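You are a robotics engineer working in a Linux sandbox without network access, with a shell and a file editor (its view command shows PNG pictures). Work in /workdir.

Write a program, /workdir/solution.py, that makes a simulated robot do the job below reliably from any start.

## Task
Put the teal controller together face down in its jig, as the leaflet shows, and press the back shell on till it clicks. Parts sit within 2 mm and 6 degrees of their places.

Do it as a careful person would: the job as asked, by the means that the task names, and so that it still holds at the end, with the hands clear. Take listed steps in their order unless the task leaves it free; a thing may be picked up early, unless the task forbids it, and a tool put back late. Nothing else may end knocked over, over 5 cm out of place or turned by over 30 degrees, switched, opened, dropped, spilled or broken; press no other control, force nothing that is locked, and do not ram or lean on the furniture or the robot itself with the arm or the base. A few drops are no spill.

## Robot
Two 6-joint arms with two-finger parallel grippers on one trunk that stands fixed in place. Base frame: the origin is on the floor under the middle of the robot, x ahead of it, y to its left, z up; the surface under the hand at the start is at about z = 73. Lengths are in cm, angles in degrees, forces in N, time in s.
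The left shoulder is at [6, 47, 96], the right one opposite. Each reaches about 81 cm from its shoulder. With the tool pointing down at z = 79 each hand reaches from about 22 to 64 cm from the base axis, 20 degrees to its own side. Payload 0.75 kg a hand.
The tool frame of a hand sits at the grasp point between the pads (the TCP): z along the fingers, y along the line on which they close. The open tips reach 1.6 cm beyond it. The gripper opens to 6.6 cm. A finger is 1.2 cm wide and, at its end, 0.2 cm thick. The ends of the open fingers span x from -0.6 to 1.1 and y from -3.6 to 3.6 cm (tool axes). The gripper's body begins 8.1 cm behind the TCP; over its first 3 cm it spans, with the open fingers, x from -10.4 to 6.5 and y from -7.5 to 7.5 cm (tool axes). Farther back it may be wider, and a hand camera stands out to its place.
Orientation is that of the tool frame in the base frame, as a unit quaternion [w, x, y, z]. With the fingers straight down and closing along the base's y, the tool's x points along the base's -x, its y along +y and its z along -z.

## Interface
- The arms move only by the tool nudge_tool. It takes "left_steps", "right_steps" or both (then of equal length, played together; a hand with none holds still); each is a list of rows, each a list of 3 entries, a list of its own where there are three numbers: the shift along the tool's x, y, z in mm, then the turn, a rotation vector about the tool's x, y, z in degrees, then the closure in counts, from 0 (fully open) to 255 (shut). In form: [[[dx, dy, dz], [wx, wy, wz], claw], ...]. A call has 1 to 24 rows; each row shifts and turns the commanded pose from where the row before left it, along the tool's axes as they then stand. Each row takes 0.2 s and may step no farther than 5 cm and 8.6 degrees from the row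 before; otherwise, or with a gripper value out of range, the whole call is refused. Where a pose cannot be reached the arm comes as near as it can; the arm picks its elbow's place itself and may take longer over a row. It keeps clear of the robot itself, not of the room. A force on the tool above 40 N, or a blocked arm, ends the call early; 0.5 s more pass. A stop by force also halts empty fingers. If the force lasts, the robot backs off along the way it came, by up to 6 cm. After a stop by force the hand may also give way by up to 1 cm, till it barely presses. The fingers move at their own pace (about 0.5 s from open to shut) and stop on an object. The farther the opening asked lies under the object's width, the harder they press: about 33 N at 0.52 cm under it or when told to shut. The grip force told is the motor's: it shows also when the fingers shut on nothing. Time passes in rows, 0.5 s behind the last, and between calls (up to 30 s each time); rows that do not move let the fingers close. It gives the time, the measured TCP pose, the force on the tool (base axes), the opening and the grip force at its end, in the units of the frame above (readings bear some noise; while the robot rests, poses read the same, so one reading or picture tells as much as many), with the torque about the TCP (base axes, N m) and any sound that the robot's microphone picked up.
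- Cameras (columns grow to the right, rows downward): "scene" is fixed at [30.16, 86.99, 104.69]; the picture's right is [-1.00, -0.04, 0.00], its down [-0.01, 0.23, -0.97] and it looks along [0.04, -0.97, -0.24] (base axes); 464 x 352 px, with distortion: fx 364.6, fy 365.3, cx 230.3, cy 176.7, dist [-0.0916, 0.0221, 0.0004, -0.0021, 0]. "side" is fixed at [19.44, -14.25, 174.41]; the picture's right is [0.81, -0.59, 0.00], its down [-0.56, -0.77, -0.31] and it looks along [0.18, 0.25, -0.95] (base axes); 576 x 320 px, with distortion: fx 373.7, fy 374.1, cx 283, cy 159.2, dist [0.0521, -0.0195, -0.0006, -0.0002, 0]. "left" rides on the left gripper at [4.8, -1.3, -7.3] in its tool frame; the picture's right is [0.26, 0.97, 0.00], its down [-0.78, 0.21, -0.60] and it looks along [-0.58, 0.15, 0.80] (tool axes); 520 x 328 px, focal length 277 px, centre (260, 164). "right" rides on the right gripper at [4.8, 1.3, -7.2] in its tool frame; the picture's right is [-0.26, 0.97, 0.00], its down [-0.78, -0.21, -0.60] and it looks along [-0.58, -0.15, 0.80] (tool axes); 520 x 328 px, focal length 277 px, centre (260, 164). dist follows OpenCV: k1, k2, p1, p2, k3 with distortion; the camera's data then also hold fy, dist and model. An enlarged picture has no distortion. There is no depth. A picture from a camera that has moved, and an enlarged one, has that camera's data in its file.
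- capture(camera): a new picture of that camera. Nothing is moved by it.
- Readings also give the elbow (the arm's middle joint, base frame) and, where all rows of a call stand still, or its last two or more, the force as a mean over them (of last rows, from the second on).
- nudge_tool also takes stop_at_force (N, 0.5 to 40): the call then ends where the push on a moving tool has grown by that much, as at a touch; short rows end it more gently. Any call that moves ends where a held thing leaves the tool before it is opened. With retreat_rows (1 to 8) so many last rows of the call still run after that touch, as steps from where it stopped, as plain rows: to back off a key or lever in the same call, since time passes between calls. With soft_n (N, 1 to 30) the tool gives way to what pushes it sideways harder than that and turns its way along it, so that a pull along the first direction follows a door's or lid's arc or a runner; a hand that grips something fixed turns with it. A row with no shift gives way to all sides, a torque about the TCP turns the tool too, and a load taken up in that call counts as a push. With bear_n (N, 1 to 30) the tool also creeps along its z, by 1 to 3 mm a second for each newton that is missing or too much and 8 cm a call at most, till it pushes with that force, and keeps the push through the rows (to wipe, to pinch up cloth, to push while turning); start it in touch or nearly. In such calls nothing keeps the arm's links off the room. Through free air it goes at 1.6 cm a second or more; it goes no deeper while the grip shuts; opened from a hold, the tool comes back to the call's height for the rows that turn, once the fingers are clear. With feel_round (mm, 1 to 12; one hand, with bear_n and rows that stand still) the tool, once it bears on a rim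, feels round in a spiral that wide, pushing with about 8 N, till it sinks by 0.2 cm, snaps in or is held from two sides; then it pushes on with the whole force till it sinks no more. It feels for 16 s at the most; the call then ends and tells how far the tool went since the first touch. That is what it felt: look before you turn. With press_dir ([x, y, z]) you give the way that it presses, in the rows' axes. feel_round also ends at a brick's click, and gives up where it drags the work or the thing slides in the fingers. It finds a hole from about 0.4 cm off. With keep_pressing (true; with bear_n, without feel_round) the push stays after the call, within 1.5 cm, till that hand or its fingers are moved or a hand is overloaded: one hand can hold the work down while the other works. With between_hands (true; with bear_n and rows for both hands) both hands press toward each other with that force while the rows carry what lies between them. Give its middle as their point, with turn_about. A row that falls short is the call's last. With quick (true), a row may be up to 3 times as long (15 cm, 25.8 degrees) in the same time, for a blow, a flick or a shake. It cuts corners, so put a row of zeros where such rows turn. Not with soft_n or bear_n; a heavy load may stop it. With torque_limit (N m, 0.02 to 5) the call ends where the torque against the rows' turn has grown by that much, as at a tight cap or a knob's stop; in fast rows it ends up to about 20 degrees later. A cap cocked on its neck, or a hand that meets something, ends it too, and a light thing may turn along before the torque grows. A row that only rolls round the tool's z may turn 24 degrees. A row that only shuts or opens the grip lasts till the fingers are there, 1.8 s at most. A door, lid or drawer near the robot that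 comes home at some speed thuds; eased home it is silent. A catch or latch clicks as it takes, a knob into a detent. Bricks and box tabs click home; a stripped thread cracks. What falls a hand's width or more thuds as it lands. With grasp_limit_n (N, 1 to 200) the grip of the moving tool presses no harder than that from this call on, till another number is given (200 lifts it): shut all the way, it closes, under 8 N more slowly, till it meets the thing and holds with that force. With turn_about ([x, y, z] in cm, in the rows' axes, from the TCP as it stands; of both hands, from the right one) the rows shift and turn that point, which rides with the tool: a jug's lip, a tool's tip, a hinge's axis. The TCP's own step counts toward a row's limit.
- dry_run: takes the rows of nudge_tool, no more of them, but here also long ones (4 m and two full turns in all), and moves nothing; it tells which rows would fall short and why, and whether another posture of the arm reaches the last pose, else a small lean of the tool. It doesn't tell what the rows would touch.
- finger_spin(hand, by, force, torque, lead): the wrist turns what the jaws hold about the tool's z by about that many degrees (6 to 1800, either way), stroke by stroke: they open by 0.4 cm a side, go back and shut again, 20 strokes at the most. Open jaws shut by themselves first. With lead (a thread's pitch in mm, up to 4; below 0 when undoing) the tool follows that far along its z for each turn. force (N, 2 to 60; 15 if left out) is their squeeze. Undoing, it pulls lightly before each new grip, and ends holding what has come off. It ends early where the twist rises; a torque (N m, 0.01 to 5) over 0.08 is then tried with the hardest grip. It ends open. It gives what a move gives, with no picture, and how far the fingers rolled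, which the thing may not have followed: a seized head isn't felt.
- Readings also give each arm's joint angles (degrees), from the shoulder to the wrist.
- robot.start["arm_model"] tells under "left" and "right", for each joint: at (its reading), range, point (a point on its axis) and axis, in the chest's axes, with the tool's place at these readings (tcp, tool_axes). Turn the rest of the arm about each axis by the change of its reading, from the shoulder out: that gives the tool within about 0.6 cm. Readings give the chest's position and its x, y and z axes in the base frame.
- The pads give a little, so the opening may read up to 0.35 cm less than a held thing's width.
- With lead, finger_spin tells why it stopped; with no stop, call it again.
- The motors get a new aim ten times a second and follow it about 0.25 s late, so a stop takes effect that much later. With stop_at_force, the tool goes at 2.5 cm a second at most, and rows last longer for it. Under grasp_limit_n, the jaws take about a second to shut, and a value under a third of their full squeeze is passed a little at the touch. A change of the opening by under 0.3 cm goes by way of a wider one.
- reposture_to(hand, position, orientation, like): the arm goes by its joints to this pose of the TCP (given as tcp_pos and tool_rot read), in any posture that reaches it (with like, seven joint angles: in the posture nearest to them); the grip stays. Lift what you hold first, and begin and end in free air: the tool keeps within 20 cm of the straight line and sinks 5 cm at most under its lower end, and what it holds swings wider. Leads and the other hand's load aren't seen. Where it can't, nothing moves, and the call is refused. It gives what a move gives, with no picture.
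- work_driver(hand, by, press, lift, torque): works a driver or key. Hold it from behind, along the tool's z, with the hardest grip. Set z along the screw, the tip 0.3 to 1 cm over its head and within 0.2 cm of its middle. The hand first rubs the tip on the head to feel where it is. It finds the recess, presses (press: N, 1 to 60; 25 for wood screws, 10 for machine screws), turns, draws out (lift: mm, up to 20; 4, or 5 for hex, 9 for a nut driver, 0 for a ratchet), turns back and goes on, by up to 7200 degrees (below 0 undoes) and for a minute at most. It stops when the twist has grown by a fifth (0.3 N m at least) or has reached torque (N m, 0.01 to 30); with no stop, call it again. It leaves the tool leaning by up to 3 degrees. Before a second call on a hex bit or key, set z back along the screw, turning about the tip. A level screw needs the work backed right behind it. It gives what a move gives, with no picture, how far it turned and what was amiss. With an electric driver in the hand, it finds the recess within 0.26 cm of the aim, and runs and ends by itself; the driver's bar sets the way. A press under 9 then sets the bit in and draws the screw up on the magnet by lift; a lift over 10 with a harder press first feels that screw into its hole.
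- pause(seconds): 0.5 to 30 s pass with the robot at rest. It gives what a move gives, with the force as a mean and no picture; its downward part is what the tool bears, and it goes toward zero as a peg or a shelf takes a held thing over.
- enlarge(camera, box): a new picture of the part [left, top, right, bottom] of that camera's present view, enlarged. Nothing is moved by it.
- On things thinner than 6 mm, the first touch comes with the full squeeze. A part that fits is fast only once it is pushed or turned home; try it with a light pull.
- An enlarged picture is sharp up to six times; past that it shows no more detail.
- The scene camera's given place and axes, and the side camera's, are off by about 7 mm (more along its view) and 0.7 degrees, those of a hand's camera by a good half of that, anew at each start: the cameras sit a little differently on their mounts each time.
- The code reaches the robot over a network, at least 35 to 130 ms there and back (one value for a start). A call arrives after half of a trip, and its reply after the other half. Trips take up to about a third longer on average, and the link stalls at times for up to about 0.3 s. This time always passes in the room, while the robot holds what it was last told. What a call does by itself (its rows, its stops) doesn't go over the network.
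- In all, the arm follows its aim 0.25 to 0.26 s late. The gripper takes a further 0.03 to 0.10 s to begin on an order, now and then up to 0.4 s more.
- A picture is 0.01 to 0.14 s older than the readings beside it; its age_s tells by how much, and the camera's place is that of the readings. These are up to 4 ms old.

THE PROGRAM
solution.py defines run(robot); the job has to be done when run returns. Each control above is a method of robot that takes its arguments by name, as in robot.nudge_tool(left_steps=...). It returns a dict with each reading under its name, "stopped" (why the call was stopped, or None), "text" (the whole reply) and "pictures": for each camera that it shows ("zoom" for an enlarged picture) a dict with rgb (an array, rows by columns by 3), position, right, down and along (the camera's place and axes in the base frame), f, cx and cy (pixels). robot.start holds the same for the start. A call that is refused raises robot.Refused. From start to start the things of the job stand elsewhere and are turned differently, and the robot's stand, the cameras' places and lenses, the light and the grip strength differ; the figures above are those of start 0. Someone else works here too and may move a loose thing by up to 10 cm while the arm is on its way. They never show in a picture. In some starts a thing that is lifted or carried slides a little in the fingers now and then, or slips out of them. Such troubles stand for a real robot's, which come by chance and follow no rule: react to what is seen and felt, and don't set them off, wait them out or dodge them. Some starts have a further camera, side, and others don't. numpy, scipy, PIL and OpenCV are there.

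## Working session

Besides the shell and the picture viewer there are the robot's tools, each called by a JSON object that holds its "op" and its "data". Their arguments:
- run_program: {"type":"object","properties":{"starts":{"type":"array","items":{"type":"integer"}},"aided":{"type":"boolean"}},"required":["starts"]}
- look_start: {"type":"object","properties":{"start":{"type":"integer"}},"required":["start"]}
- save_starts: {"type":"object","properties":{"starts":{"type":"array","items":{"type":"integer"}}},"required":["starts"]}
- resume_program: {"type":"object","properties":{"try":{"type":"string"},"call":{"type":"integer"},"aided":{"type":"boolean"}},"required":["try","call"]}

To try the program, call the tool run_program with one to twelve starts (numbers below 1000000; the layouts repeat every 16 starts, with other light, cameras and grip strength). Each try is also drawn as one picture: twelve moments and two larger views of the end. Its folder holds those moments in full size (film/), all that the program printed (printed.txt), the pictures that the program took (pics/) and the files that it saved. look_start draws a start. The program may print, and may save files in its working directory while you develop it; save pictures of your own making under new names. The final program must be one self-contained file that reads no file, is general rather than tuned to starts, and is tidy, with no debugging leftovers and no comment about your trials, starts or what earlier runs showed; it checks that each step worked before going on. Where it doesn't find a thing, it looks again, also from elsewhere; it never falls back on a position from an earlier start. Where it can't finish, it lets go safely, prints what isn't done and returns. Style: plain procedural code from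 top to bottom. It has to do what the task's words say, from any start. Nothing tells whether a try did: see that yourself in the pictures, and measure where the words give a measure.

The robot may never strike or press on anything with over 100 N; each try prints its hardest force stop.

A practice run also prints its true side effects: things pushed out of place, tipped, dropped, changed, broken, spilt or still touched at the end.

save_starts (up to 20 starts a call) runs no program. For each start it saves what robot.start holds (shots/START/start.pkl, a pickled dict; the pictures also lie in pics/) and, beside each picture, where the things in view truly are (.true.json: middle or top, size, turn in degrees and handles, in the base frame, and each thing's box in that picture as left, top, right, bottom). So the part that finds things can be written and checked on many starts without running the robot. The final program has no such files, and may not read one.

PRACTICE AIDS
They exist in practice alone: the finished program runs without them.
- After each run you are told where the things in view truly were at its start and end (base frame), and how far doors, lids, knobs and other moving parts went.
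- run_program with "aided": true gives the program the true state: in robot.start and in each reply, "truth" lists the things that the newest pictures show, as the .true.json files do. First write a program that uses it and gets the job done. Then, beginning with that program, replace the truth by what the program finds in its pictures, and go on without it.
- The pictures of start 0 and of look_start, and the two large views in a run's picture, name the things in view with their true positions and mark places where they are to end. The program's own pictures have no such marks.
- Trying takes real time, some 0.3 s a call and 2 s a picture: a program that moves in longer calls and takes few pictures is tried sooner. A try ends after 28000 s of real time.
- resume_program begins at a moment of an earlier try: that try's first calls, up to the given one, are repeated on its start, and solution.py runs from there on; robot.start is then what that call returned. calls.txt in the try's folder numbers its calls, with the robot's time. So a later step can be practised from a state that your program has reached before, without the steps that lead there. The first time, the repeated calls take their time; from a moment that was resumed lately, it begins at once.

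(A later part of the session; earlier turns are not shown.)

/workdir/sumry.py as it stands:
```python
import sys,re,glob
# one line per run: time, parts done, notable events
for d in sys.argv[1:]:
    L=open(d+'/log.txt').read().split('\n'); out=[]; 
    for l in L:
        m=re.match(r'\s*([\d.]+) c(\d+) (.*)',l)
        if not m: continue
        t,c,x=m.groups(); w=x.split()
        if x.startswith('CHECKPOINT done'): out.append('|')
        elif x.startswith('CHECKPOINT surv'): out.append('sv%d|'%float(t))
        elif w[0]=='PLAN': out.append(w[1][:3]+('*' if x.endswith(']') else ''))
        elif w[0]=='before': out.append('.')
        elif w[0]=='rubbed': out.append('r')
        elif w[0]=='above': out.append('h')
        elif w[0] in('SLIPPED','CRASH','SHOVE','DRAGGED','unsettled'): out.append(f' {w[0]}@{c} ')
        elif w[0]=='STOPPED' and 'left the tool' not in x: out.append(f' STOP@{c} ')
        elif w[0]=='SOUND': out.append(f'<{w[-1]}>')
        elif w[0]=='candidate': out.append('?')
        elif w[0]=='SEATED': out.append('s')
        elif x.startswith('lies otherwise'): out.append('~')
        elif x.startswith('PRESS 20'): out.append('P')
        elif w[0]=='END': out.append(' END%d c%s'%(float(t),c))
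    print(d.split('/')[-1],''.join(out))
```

```bash
cd /workdir; sed -i "s/'DRAGGED','unsettled'/'DRAGGED','unsettled','BLOCKED'/" sumry.py; python3 sumry.py runs/032_*
```

```text
032_start48 sv187|fro.s|key.s|pur.s|ora.s|whi SLIPPED@224 ?whi.s|yel.s|she SLIPPED@302 ??she.s|boa.s|bat*bat.s|mot.s|bach<snap>s|P END755 c500
032_start49 sv141|fro.s|key.s|purpur?pur.s|ora.s|whi.s|yel.s|she.s|boa.s|bat*bat.s|mot.s|bach<snap>s|P END701 c490
032_start52 sv182|fro.rs|key....s|pur.s|ora.s|whi.s|yel.s|she.rs|boa.s|bat.s|mot?mot.s|bach<snap>s|P END702 c466
032_start55 sv173|fro*fro.s|key.s|pur.s|ora.s|whi.s|yel.s|she.s|boa.s|bat.rs|mot.s|bachssbachs|<snap>P END775 c536
032_start56 sv187|fro*?fro*fro.s|key*key..s|pur.s|ora....r.r.rora.s|whi.s|yel.rs|she.rs|boa.s|bat*bat.s|mot.s|bach<snap><pop>s|<snap>P END967 c642
032_start57 sv180|fro.s|key*key..................key..s|pur.s|ora.s|whi.s|yel.s|she.s|boa.rs|bat.s|mot.s|bach<snap>s|P END924 c642
032_start59 sv172| DRAGGED@86 fro*fro.s|key.s|pur..s|ora*ora.r.rs|whi*whi.rs|yel.s|she.s|boa..s|bat..r...rs|mot BLOCKED@532 mot.rs|bachssbachs|PPPbachssbachs<snap>P END1079 c740
032_start60 sv159|fro.s|key*key.s|pur.s|ora BLOCKED@200 ora?ora.r.rs|whi.s|yel.s|she.s|boa.s|bat.s|mot.s|bachs|PPPbachssPPPbachssbach<snap><pop>s<snap>P END953 c658
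032_start61 sv174|fro*fro.s|key~key.s|pur.rs|ora..r..r.r.rora.s|whi*whi.s|yel*yel.rs|she.rs|boa.s|bat.s|mot.rs|bach<snap>s|P END946 c621
032_start69 sv170|fro*fro.rs|key.s|pur.r.s|ora.s|whi.r.r.r.r.r.rwhi.s|yel.s|she.s|boa.s|bat.s|mot.s|bachssbach<snap>s|P<pop><snap>P END899 c608
```

View /workdir/runs/032_start59/film.png

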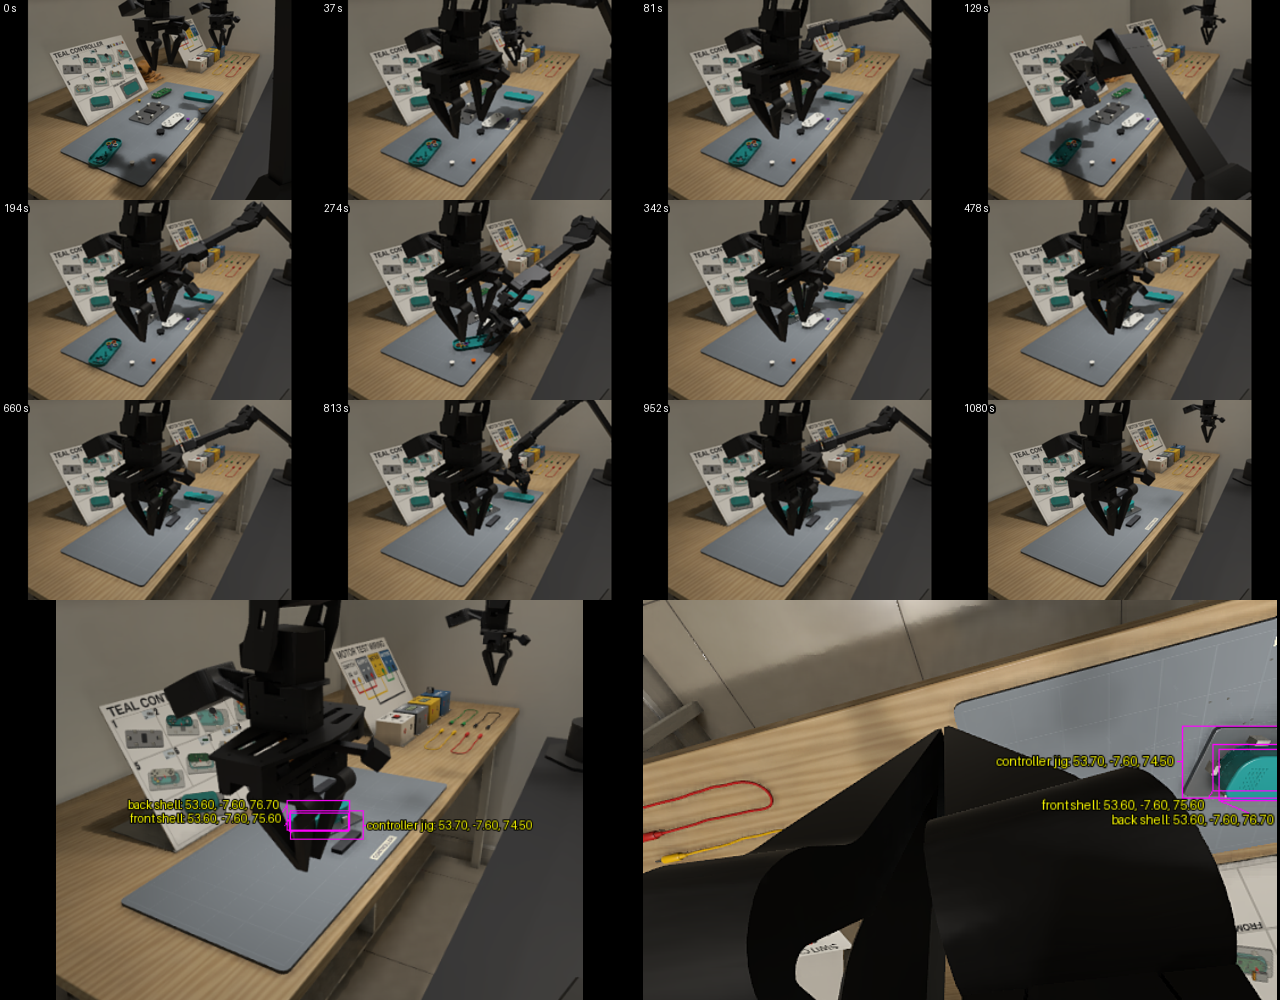

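```bash
cd /workdir && cp solution.py stub.py && cat solution.py && wc -l src/*.py && cat src/a_motion.py
```

```text
import glob
for _f in sorted(glob.glob('/workdir/src/[a-y]_*.py'))+['/workdir/harness.py']+glob.glob('/workdir/exp.py'): exec(compile(open(_f).read(),_f,'exec'))
  290 src/a_motion.py
  195 src/b_models.py
  330 src/c_vision.py
  352 src/d_plan.py
  295 src/e_find.py
  399 src/f_handle.py
  107 src/g_run.py
 1968 total
import itertools
import re

import cv2
import numpy as np

inv, norm = np.linalg.inv, np.linalg.norm
HANDS = ("left", "right")
RAD = np.pi / 180


# ---------------------------------------------------------------- geometry

def turn(v):
    """Rotation matrix of a rotation vector in degrees."""
    return cv2.Rodrigues(np.array(v, float) * RAD)[0]


def turn_of(R):
    """Rotation vector, in degrees, of a rotation matrix."""
    s = np.array([R[2, 1] - R[1, 2], R[0, 2] - R[2, 0], R[1, 0] - R[0, 1]]) / 2
    c = (np.trace(R) - 1) / 2
    if c < -0.99:
        return cv2.Rodrigues(np.ascontiguousarray(R))[0].ravel() / RAD
    return s * np.arctan2(norm(s), c) / (norm(s) + 1e-15) / RAD


def pose(p=(0, 0, 0), v=(0, 0, 0)):
    T = np.eye(4)
    T[:3, :3], T[:3, 3] = turn(v), p
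    return T


def flat(x, y, z, yaw=0):
    return pose((x, y, z), (0, 0, yaw))


def twist(T):
    return np.r_[T[:3, 3], turn_of(T[:3, :3])]


def apply(T, P):
    return np.asarray(P, float) @ T[:3, :3].T + T[:3, 3]


def raised(T, dz):
    return pose((0, 0, dz)) @ T


def yaw_of(T):
    return np.arctan2(T[1, 0], T[0, 0]) / RAD


def tilt_of(T):
    return np.arccos(np.clip(T[2, 2], -1, 1)) / RAD


def wrap(a, period=360):
    return (a + period / 2) % period - period / 2


def skew(v):
    return np.array([[0, -v[2], v[1]], [v[2], 0, -v[0]], [-v[1], v[0], 0]])


def adjoint(T):
    """Carries a small motion (cm, degrees) from the frame T to its parent frame."""
    R = T[:3, :3]
    return np.block([[R, skew(T[:3, 3]) @ R * RAD], [np.zeros((3, 3)), R]])


# ---------------------------------------------------------------- the arms

SHOULDER = {"left": np.array([6, 47, 96.]), "right": np.array([6, -47, 96.])}
SIGN = {"left": np.array([-1, 1, 1, -1, 1, -1.]), "right": np.ones(6)}
LOW = np.array([-120, -80, 27, -120, 12, -170.])
HIGH = np.array([120, 67, 172, 120, 122, 170.])
UPPER_ARM, FOREARM, HAND = np.array([5.955, 0, 30]), 30.0, 19.975
TOOL_AXES = np.array([[0, 0, 1.], [0, 1, 0], [-1, 0, 0]])
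FULL_OPEN = 6.6
DRAG = np.array([.09, .82, .22, .1, .1, .06])      # how far a sliding joint trails its command
STIFFNESS = np.array([200, 200, 200, 26, 26, 26])   # N m per radian

ARM = {}        # each arm's calibration, readings, last command and load
PLACE = {}      # pose of each loose thing, as last seen
STATUS = {}     # of each part: "loose", "lost", "laid" (let go at its seat) or "fitted"
CLICKS = []     # times at which a catch was heard to take, since one last popped open


class Mishap(Exception):
    """A move didn't go as planned: it was out of reach, the hand was stopped, or its load slipped out."""


def chain(hand, q):
    """Tool pose at joint angles q, with each joint's axis and a point on it."""
    a = SIGN[hand] * q
    R0 = turn([0, 0, a[0]])
    R1 = R0 @ turn([0, a[1], 0])
    R2 = R1 @ turn([0, a[2] - 90, 0])
    R3 = R2 @ turn([a[3], 0, 0])
    R4 = R3 @ turn([0, a[4], 0])
    R5 = R4 @ turn([a[5], 0, 0])
    elbow = SHOULDER[hand] + R1 @ UPPER_ARM
    wrist = elbow + R2[:, 0] * FOREARM
    T = np.eye(4)
    T[:3, :3], T[:3, 3] = R5 @ TOOL_AXES, wrist + R5[:, 0] * HAND
    axes = np.array([R0[:, 2], R1[:, 1], R2[:, 1], R3[:, 0], R4[:, 1], R5[:, 0]]) * SIGN[hand][:, None]
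    return T, axes, np.array([SHOULDER[hand]] * 2 + [elbow] + [wrist] * 3)


def jacobian(hand, q, point):
    """Motion (cm, degrees) of a point of the hand per degree of each joint."""
    _, axes, on = chain(hand, q)
    return np.vstack([np.cross(axes, point - on).T * RAD, axes.T])


def base_error(hand, cal):
    return pose(SHOULDER[hand] + cal[6:9], cal[9:12]) @ pose(-SHOULDER[hand])


def tool_at(hand, q=None):
    """Calibrated tool pose at the readings q (the present ones if left out)."""
    arm = ARM[hand]
    return base_error(hand, arm["cal"]) @ chain(hand, (arm["q"] if q is None else q) + arm["cal"][:6])[0]


def joints_for(hand, T):
    """Readings at which the tool has the pose(s) T; NaN where they are out of reach."""
    cal = ARM[hand]["cal"]
    T = inv(base_error(hand, cal)) @ T
    w = T[..., :3, 3] - HAND * T[..., :3, 2] - SHOULDER[hand]
    d, upper = norm(w, axis=-1), norm(UPPER_ARM)
    swing, rise = np.arctan2(w[..., 1], w[..., 0]), np.arcsin(w[..., 2] / d)
    with np.errstate(invalid="ignore"):
        up = np.arccos((upper ** 2 + d ** 2 - FOREARM ** 2) / (2 * upper * d))
        dip = np.arccos((FOREARM ** 2 + d ** 2 - upper ** 2) / (2 * FOREARM * d)) - rise
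    q2 = np.pi / 2 - rise - up - np.arctan2(UPPER_ARM[0], UPPER_ARM[2])
    cs, ss, cd, sd = np.cos(swing), np.sin(swing), np.cos(dip), np.sin(dip)
    fore = np.stack([np.stack(r, -1) for r in ((cd * cs, cd * ss, -sd), (-ss, cs, 0 * cs), (sd * cs, sd * ss, cd))], -2)
    M = fore @ T[..., :3, :3] @ TOOL_AXES.T
    q = np.stack([swing, q2, np.pi / 2 - q2 + dip, np.arctan2(M[..., 1, 0], -M[..., 2, 0]),
                  np.arccos(np.clip(M[..., 0, 0], -1, 1)), np.arctan2(M[..., 0, 1], M[..., 0, 2])], -1)
    return SIGN[hand] * q / RAD - cal[:6]


def read_pose(reply, hand):
    w, *v = reply[hand + "_tool_rot"]
    return pose(reply[hand + "_tcp_pos"], np.array(v) / norm(v) * 2 * np.arctan2(norm(v), w) / RAD)


def take_readings(reply):
    """Blends the rounded joint, elbow and tool readings into finer joint angles."""
    for hand in HANDS:
        q = np.delete(np.array(reply[hand + "_joint angles"], float), 2)
        T, _, on = chain(hand, q)
        read = read_pose(reply, hand)
        J, elbow = jacobian(hand, q, T[:3, 3]), jacobian(hand, q, on[2])[:3] * [1, 1, 0, 0, 0, 0]
        A = np.vstack([np.eye(6) / .03, J[:3] / .008, J[3:] / .04, elbow / .03])
        b = np.r_[np.zeros(6), (read[:3, 3] - T[:3, 3]) / .008, turn_of(read[:3, :3] @ T[:3, :3].T) / .04,
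                  (reply[hand + "_elbow"] - on[2]) / .03]
        ARM[hand].update(q=q + np.linalg.lstsq(A, b, rcond=None)[0], opening=reply[hand + "_opening"],
                         force=np.array(reply[hand + "_ft_force"]), fresh=True)


def set_up_arms(robot):
    for hand in HANDS:
        ARM[hand] = dict(cal=np.zeros(18), claw=0, sent=read_pose(robot.start, hand),
                         sag=np.array([0, -.55, .2, 0, -.2, 0.]), shifts=[], focal=robot.start["pictures"][hand]["f"],
                         balance=np.ones(3, np.float32), load=None, troubled=False)
    take_readings(robot.start)
    for arm in ARM.values():
        arm["aim"] = arm["q"].copy()


def send(robot, hand, aims, pace=3.0, claw=None, give=4, **options):
    """Commands a path of joint aims at pace (cm a row); the joints may miss them by give (degrees)."""
    arm = ARM[hand]
    arm["claw"] = arm["claw"] if claw is None else claw
    aims = spaced(hand, np.clip(aims, LOW - 4, HIGH + 4), pace)
    for first in range(0, len(aims), 24):
        rows = []
        for aim in aims[first:first + 24]:
            T = chain(hand, aim)[0]
            step = twist(inv(arm["sent"]) @ T)
            rows.append([(step[:3] * 10).tolist(), step[3:].tolist(), int(arm["claw"])])
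            arm["sent"], arm["aim"] = T, aim
        reply = robot.nudge_tool(**{hand + "_steps": rows}, **options)
        take_readings(reply)
        for sound in re.findall("snap|click|pop", reply["text"].partition("heard:")[2]):
            CLICKS[:] = [] if sound == "pop" else CLICKS + [reply["time_s"]]
        astray = "out of reach" in reply["text"] or abs(arm["aim"] - arm["q"] - arm["sag"]).max() > give
        if reply["stopped"] or astray:
            arm["aim"] = arm["q"] + arm["sag"] * (not reply["stopped"])
            arm["sent"] = chain(hand, arm["aim"])[0]
        slipped = arm["load"] and (arm["opening"] < arm["width"] - .7 or "left the tool" in reply["text"])
        if slipped:
            log("SLIPPED", arm["load"], arm["opening"], tool_at(hand)[:3, 3])
            note_release(hand, "lost")
        if reply["stopped"] or astray or slipped:
            arm["troubled"] = True
            raise Mishap


def note_release(hand, status):
    """Notes where the hand's load has left it."""
    arm = ARM[hand]
    PLACE[arm["load"]], STATUS[arm["load"]], arm["load"] = tool_at(hand) @ arm["held"], status, None


def spaced(hand, aims, pace):
    """Fills a path of joint aims up so that no row is longer than pace (cm)."""
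    out, last = [], ARM[hand]["aim"]
    for aim in aims:
        span = aim - last
        step = abs(jacobian(hand, last + span / 2, chain(hand, last + span / 2)[0][:3, 3]) @ span)
        count = int(max(norm(step[:3]) / pace, norm(step[3:]) / 7, abs(span).max() / 7)) + 1
        out += [last + span * k / count for k in range(1, count + 1)]
        last = aim
    return out


def learn_sag(hand, way, gain):
    """Corrects how far the joints sag. way: how each last slid, 0 for those that stayed within their friction."""
    arm = ARM[hand]
    lag = arm["aim"] - arm["q"] - arm["sag"]
    arm["sag"] = arm["sag"] + gain * np.clip(lag - np.where(way, way * DRAG, np.clip(lag, -DRAG, DRAG)), -.8, .8)


def slide(robot, hand, change, pace=3.0, free=True):
    """Moves the joints by change; those with no change are left stuck in their friction.

    free: the hand touches nothing, so the move tells how far the joints sag.
    """
    arm = ARM[hand]
    before = arm["q"].copy()
    taut = before + arm["sag"] + np.sign(change) * DRAG
    send(robot, hand, [taut, taut + change] if abs(change).max() > 1.2 else [taut + change], pace)
    if free:
        learn_sag(hand, np.sign(arm["q"] - before) * (abs(arm["q"] - before) > .1), .35)


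def hand_jacobian(hand, point):
    """Motion of a point given in the tool's frame, per degree of each joint."""
    q = ARM[hand]["q"] + ARM[hand]["cal"][:6]
    return jacobian(hand, q, apply(chain(hand, q)[0], point))


def bearing(hand, point, force):
    """How far the joints' aims must lead for a point of the tool to push with this force (N, base axes)."""
    lead = hand_jacobian(hand, point)[:3].T @ force / (100 * RAD ** 2 * STIFFNESS)
    return lead + np.tanh(lead / .1) * DRAG


def settle(robot, hand, target, within, point, along=None):
    """Brings a point of the tool to where it lies in the pose target. The joints land with some scatter,
    so it tries again and again, and takes a little less care each time.

    within: the tolerances along the fingers' width, along their closing line and in height (cm), and in turn (degrees).
    along: sideways errors are reckoned from the line through the target in this direction.
    """
    W = np.eye(6)
    W[:2, :2] = turn([0, 0, 90 - np.arctan2(target[1, 1], target[0, 1]) / RAD])[:2, :2]
    if along is not None:
        W[:2, 2] = -W[:2, :2] @ along[:2] / along[2]
    W /= np.array(within)[[0, 1, 2, 3, 3, 3], None]
    creeping, sag = along is None, ARM[hand]["sag"]
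    for attempt in range(20):
        T = tool_at(hand)
        miss = W @ np.r_[apply(target, point) - apply(T, point), turn_of(target[:3, :3] @ T[:3, :3].T)]
        if max(norm(miss[:2]), abs(miss[2]), norm(miss[3:])) < 1 + (attempt / 12) ** 2 and not creeping:
            log("settled", attempt, miss)
            trace(attempt > 10)
            return True
        J, options = W @ hand_jacobian(hand, point), []
        for used in itertools.product((1,), (0, 1), (0, 1), (1,), (1,), (1,)):
            A = J * used
            change = np.linalg.solve(A.T @ A + np.eye(6) * .02, A.T @ miss)
            options.append((((miss - A @ change) ** 2).sum() + .4 * used[1] + .1 * used[2] + .02 * change @ change, change))
        change = min(options, key=lambda option: option[0])[1]
        creeping = along is None and change[1] != 0
        trace(None, "miss", miss, "q", ARM[hand]["q"], "change", change, "sag", ARM[hand]["sag"])
        slide(robot, hand, change)
        if abs(ARM[hand]["sag"] - sag).max() > 1.5:     # no joint sags that much more: the hand has met something
            log("BLOCKED", ARM[hand]["sag"] - sag, miss)
            trace(True)
            ARM[hand].update(sag=sag, troubled=True)
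            raise Mishap
    log("unsettled")
    trace(True)
    return False
```

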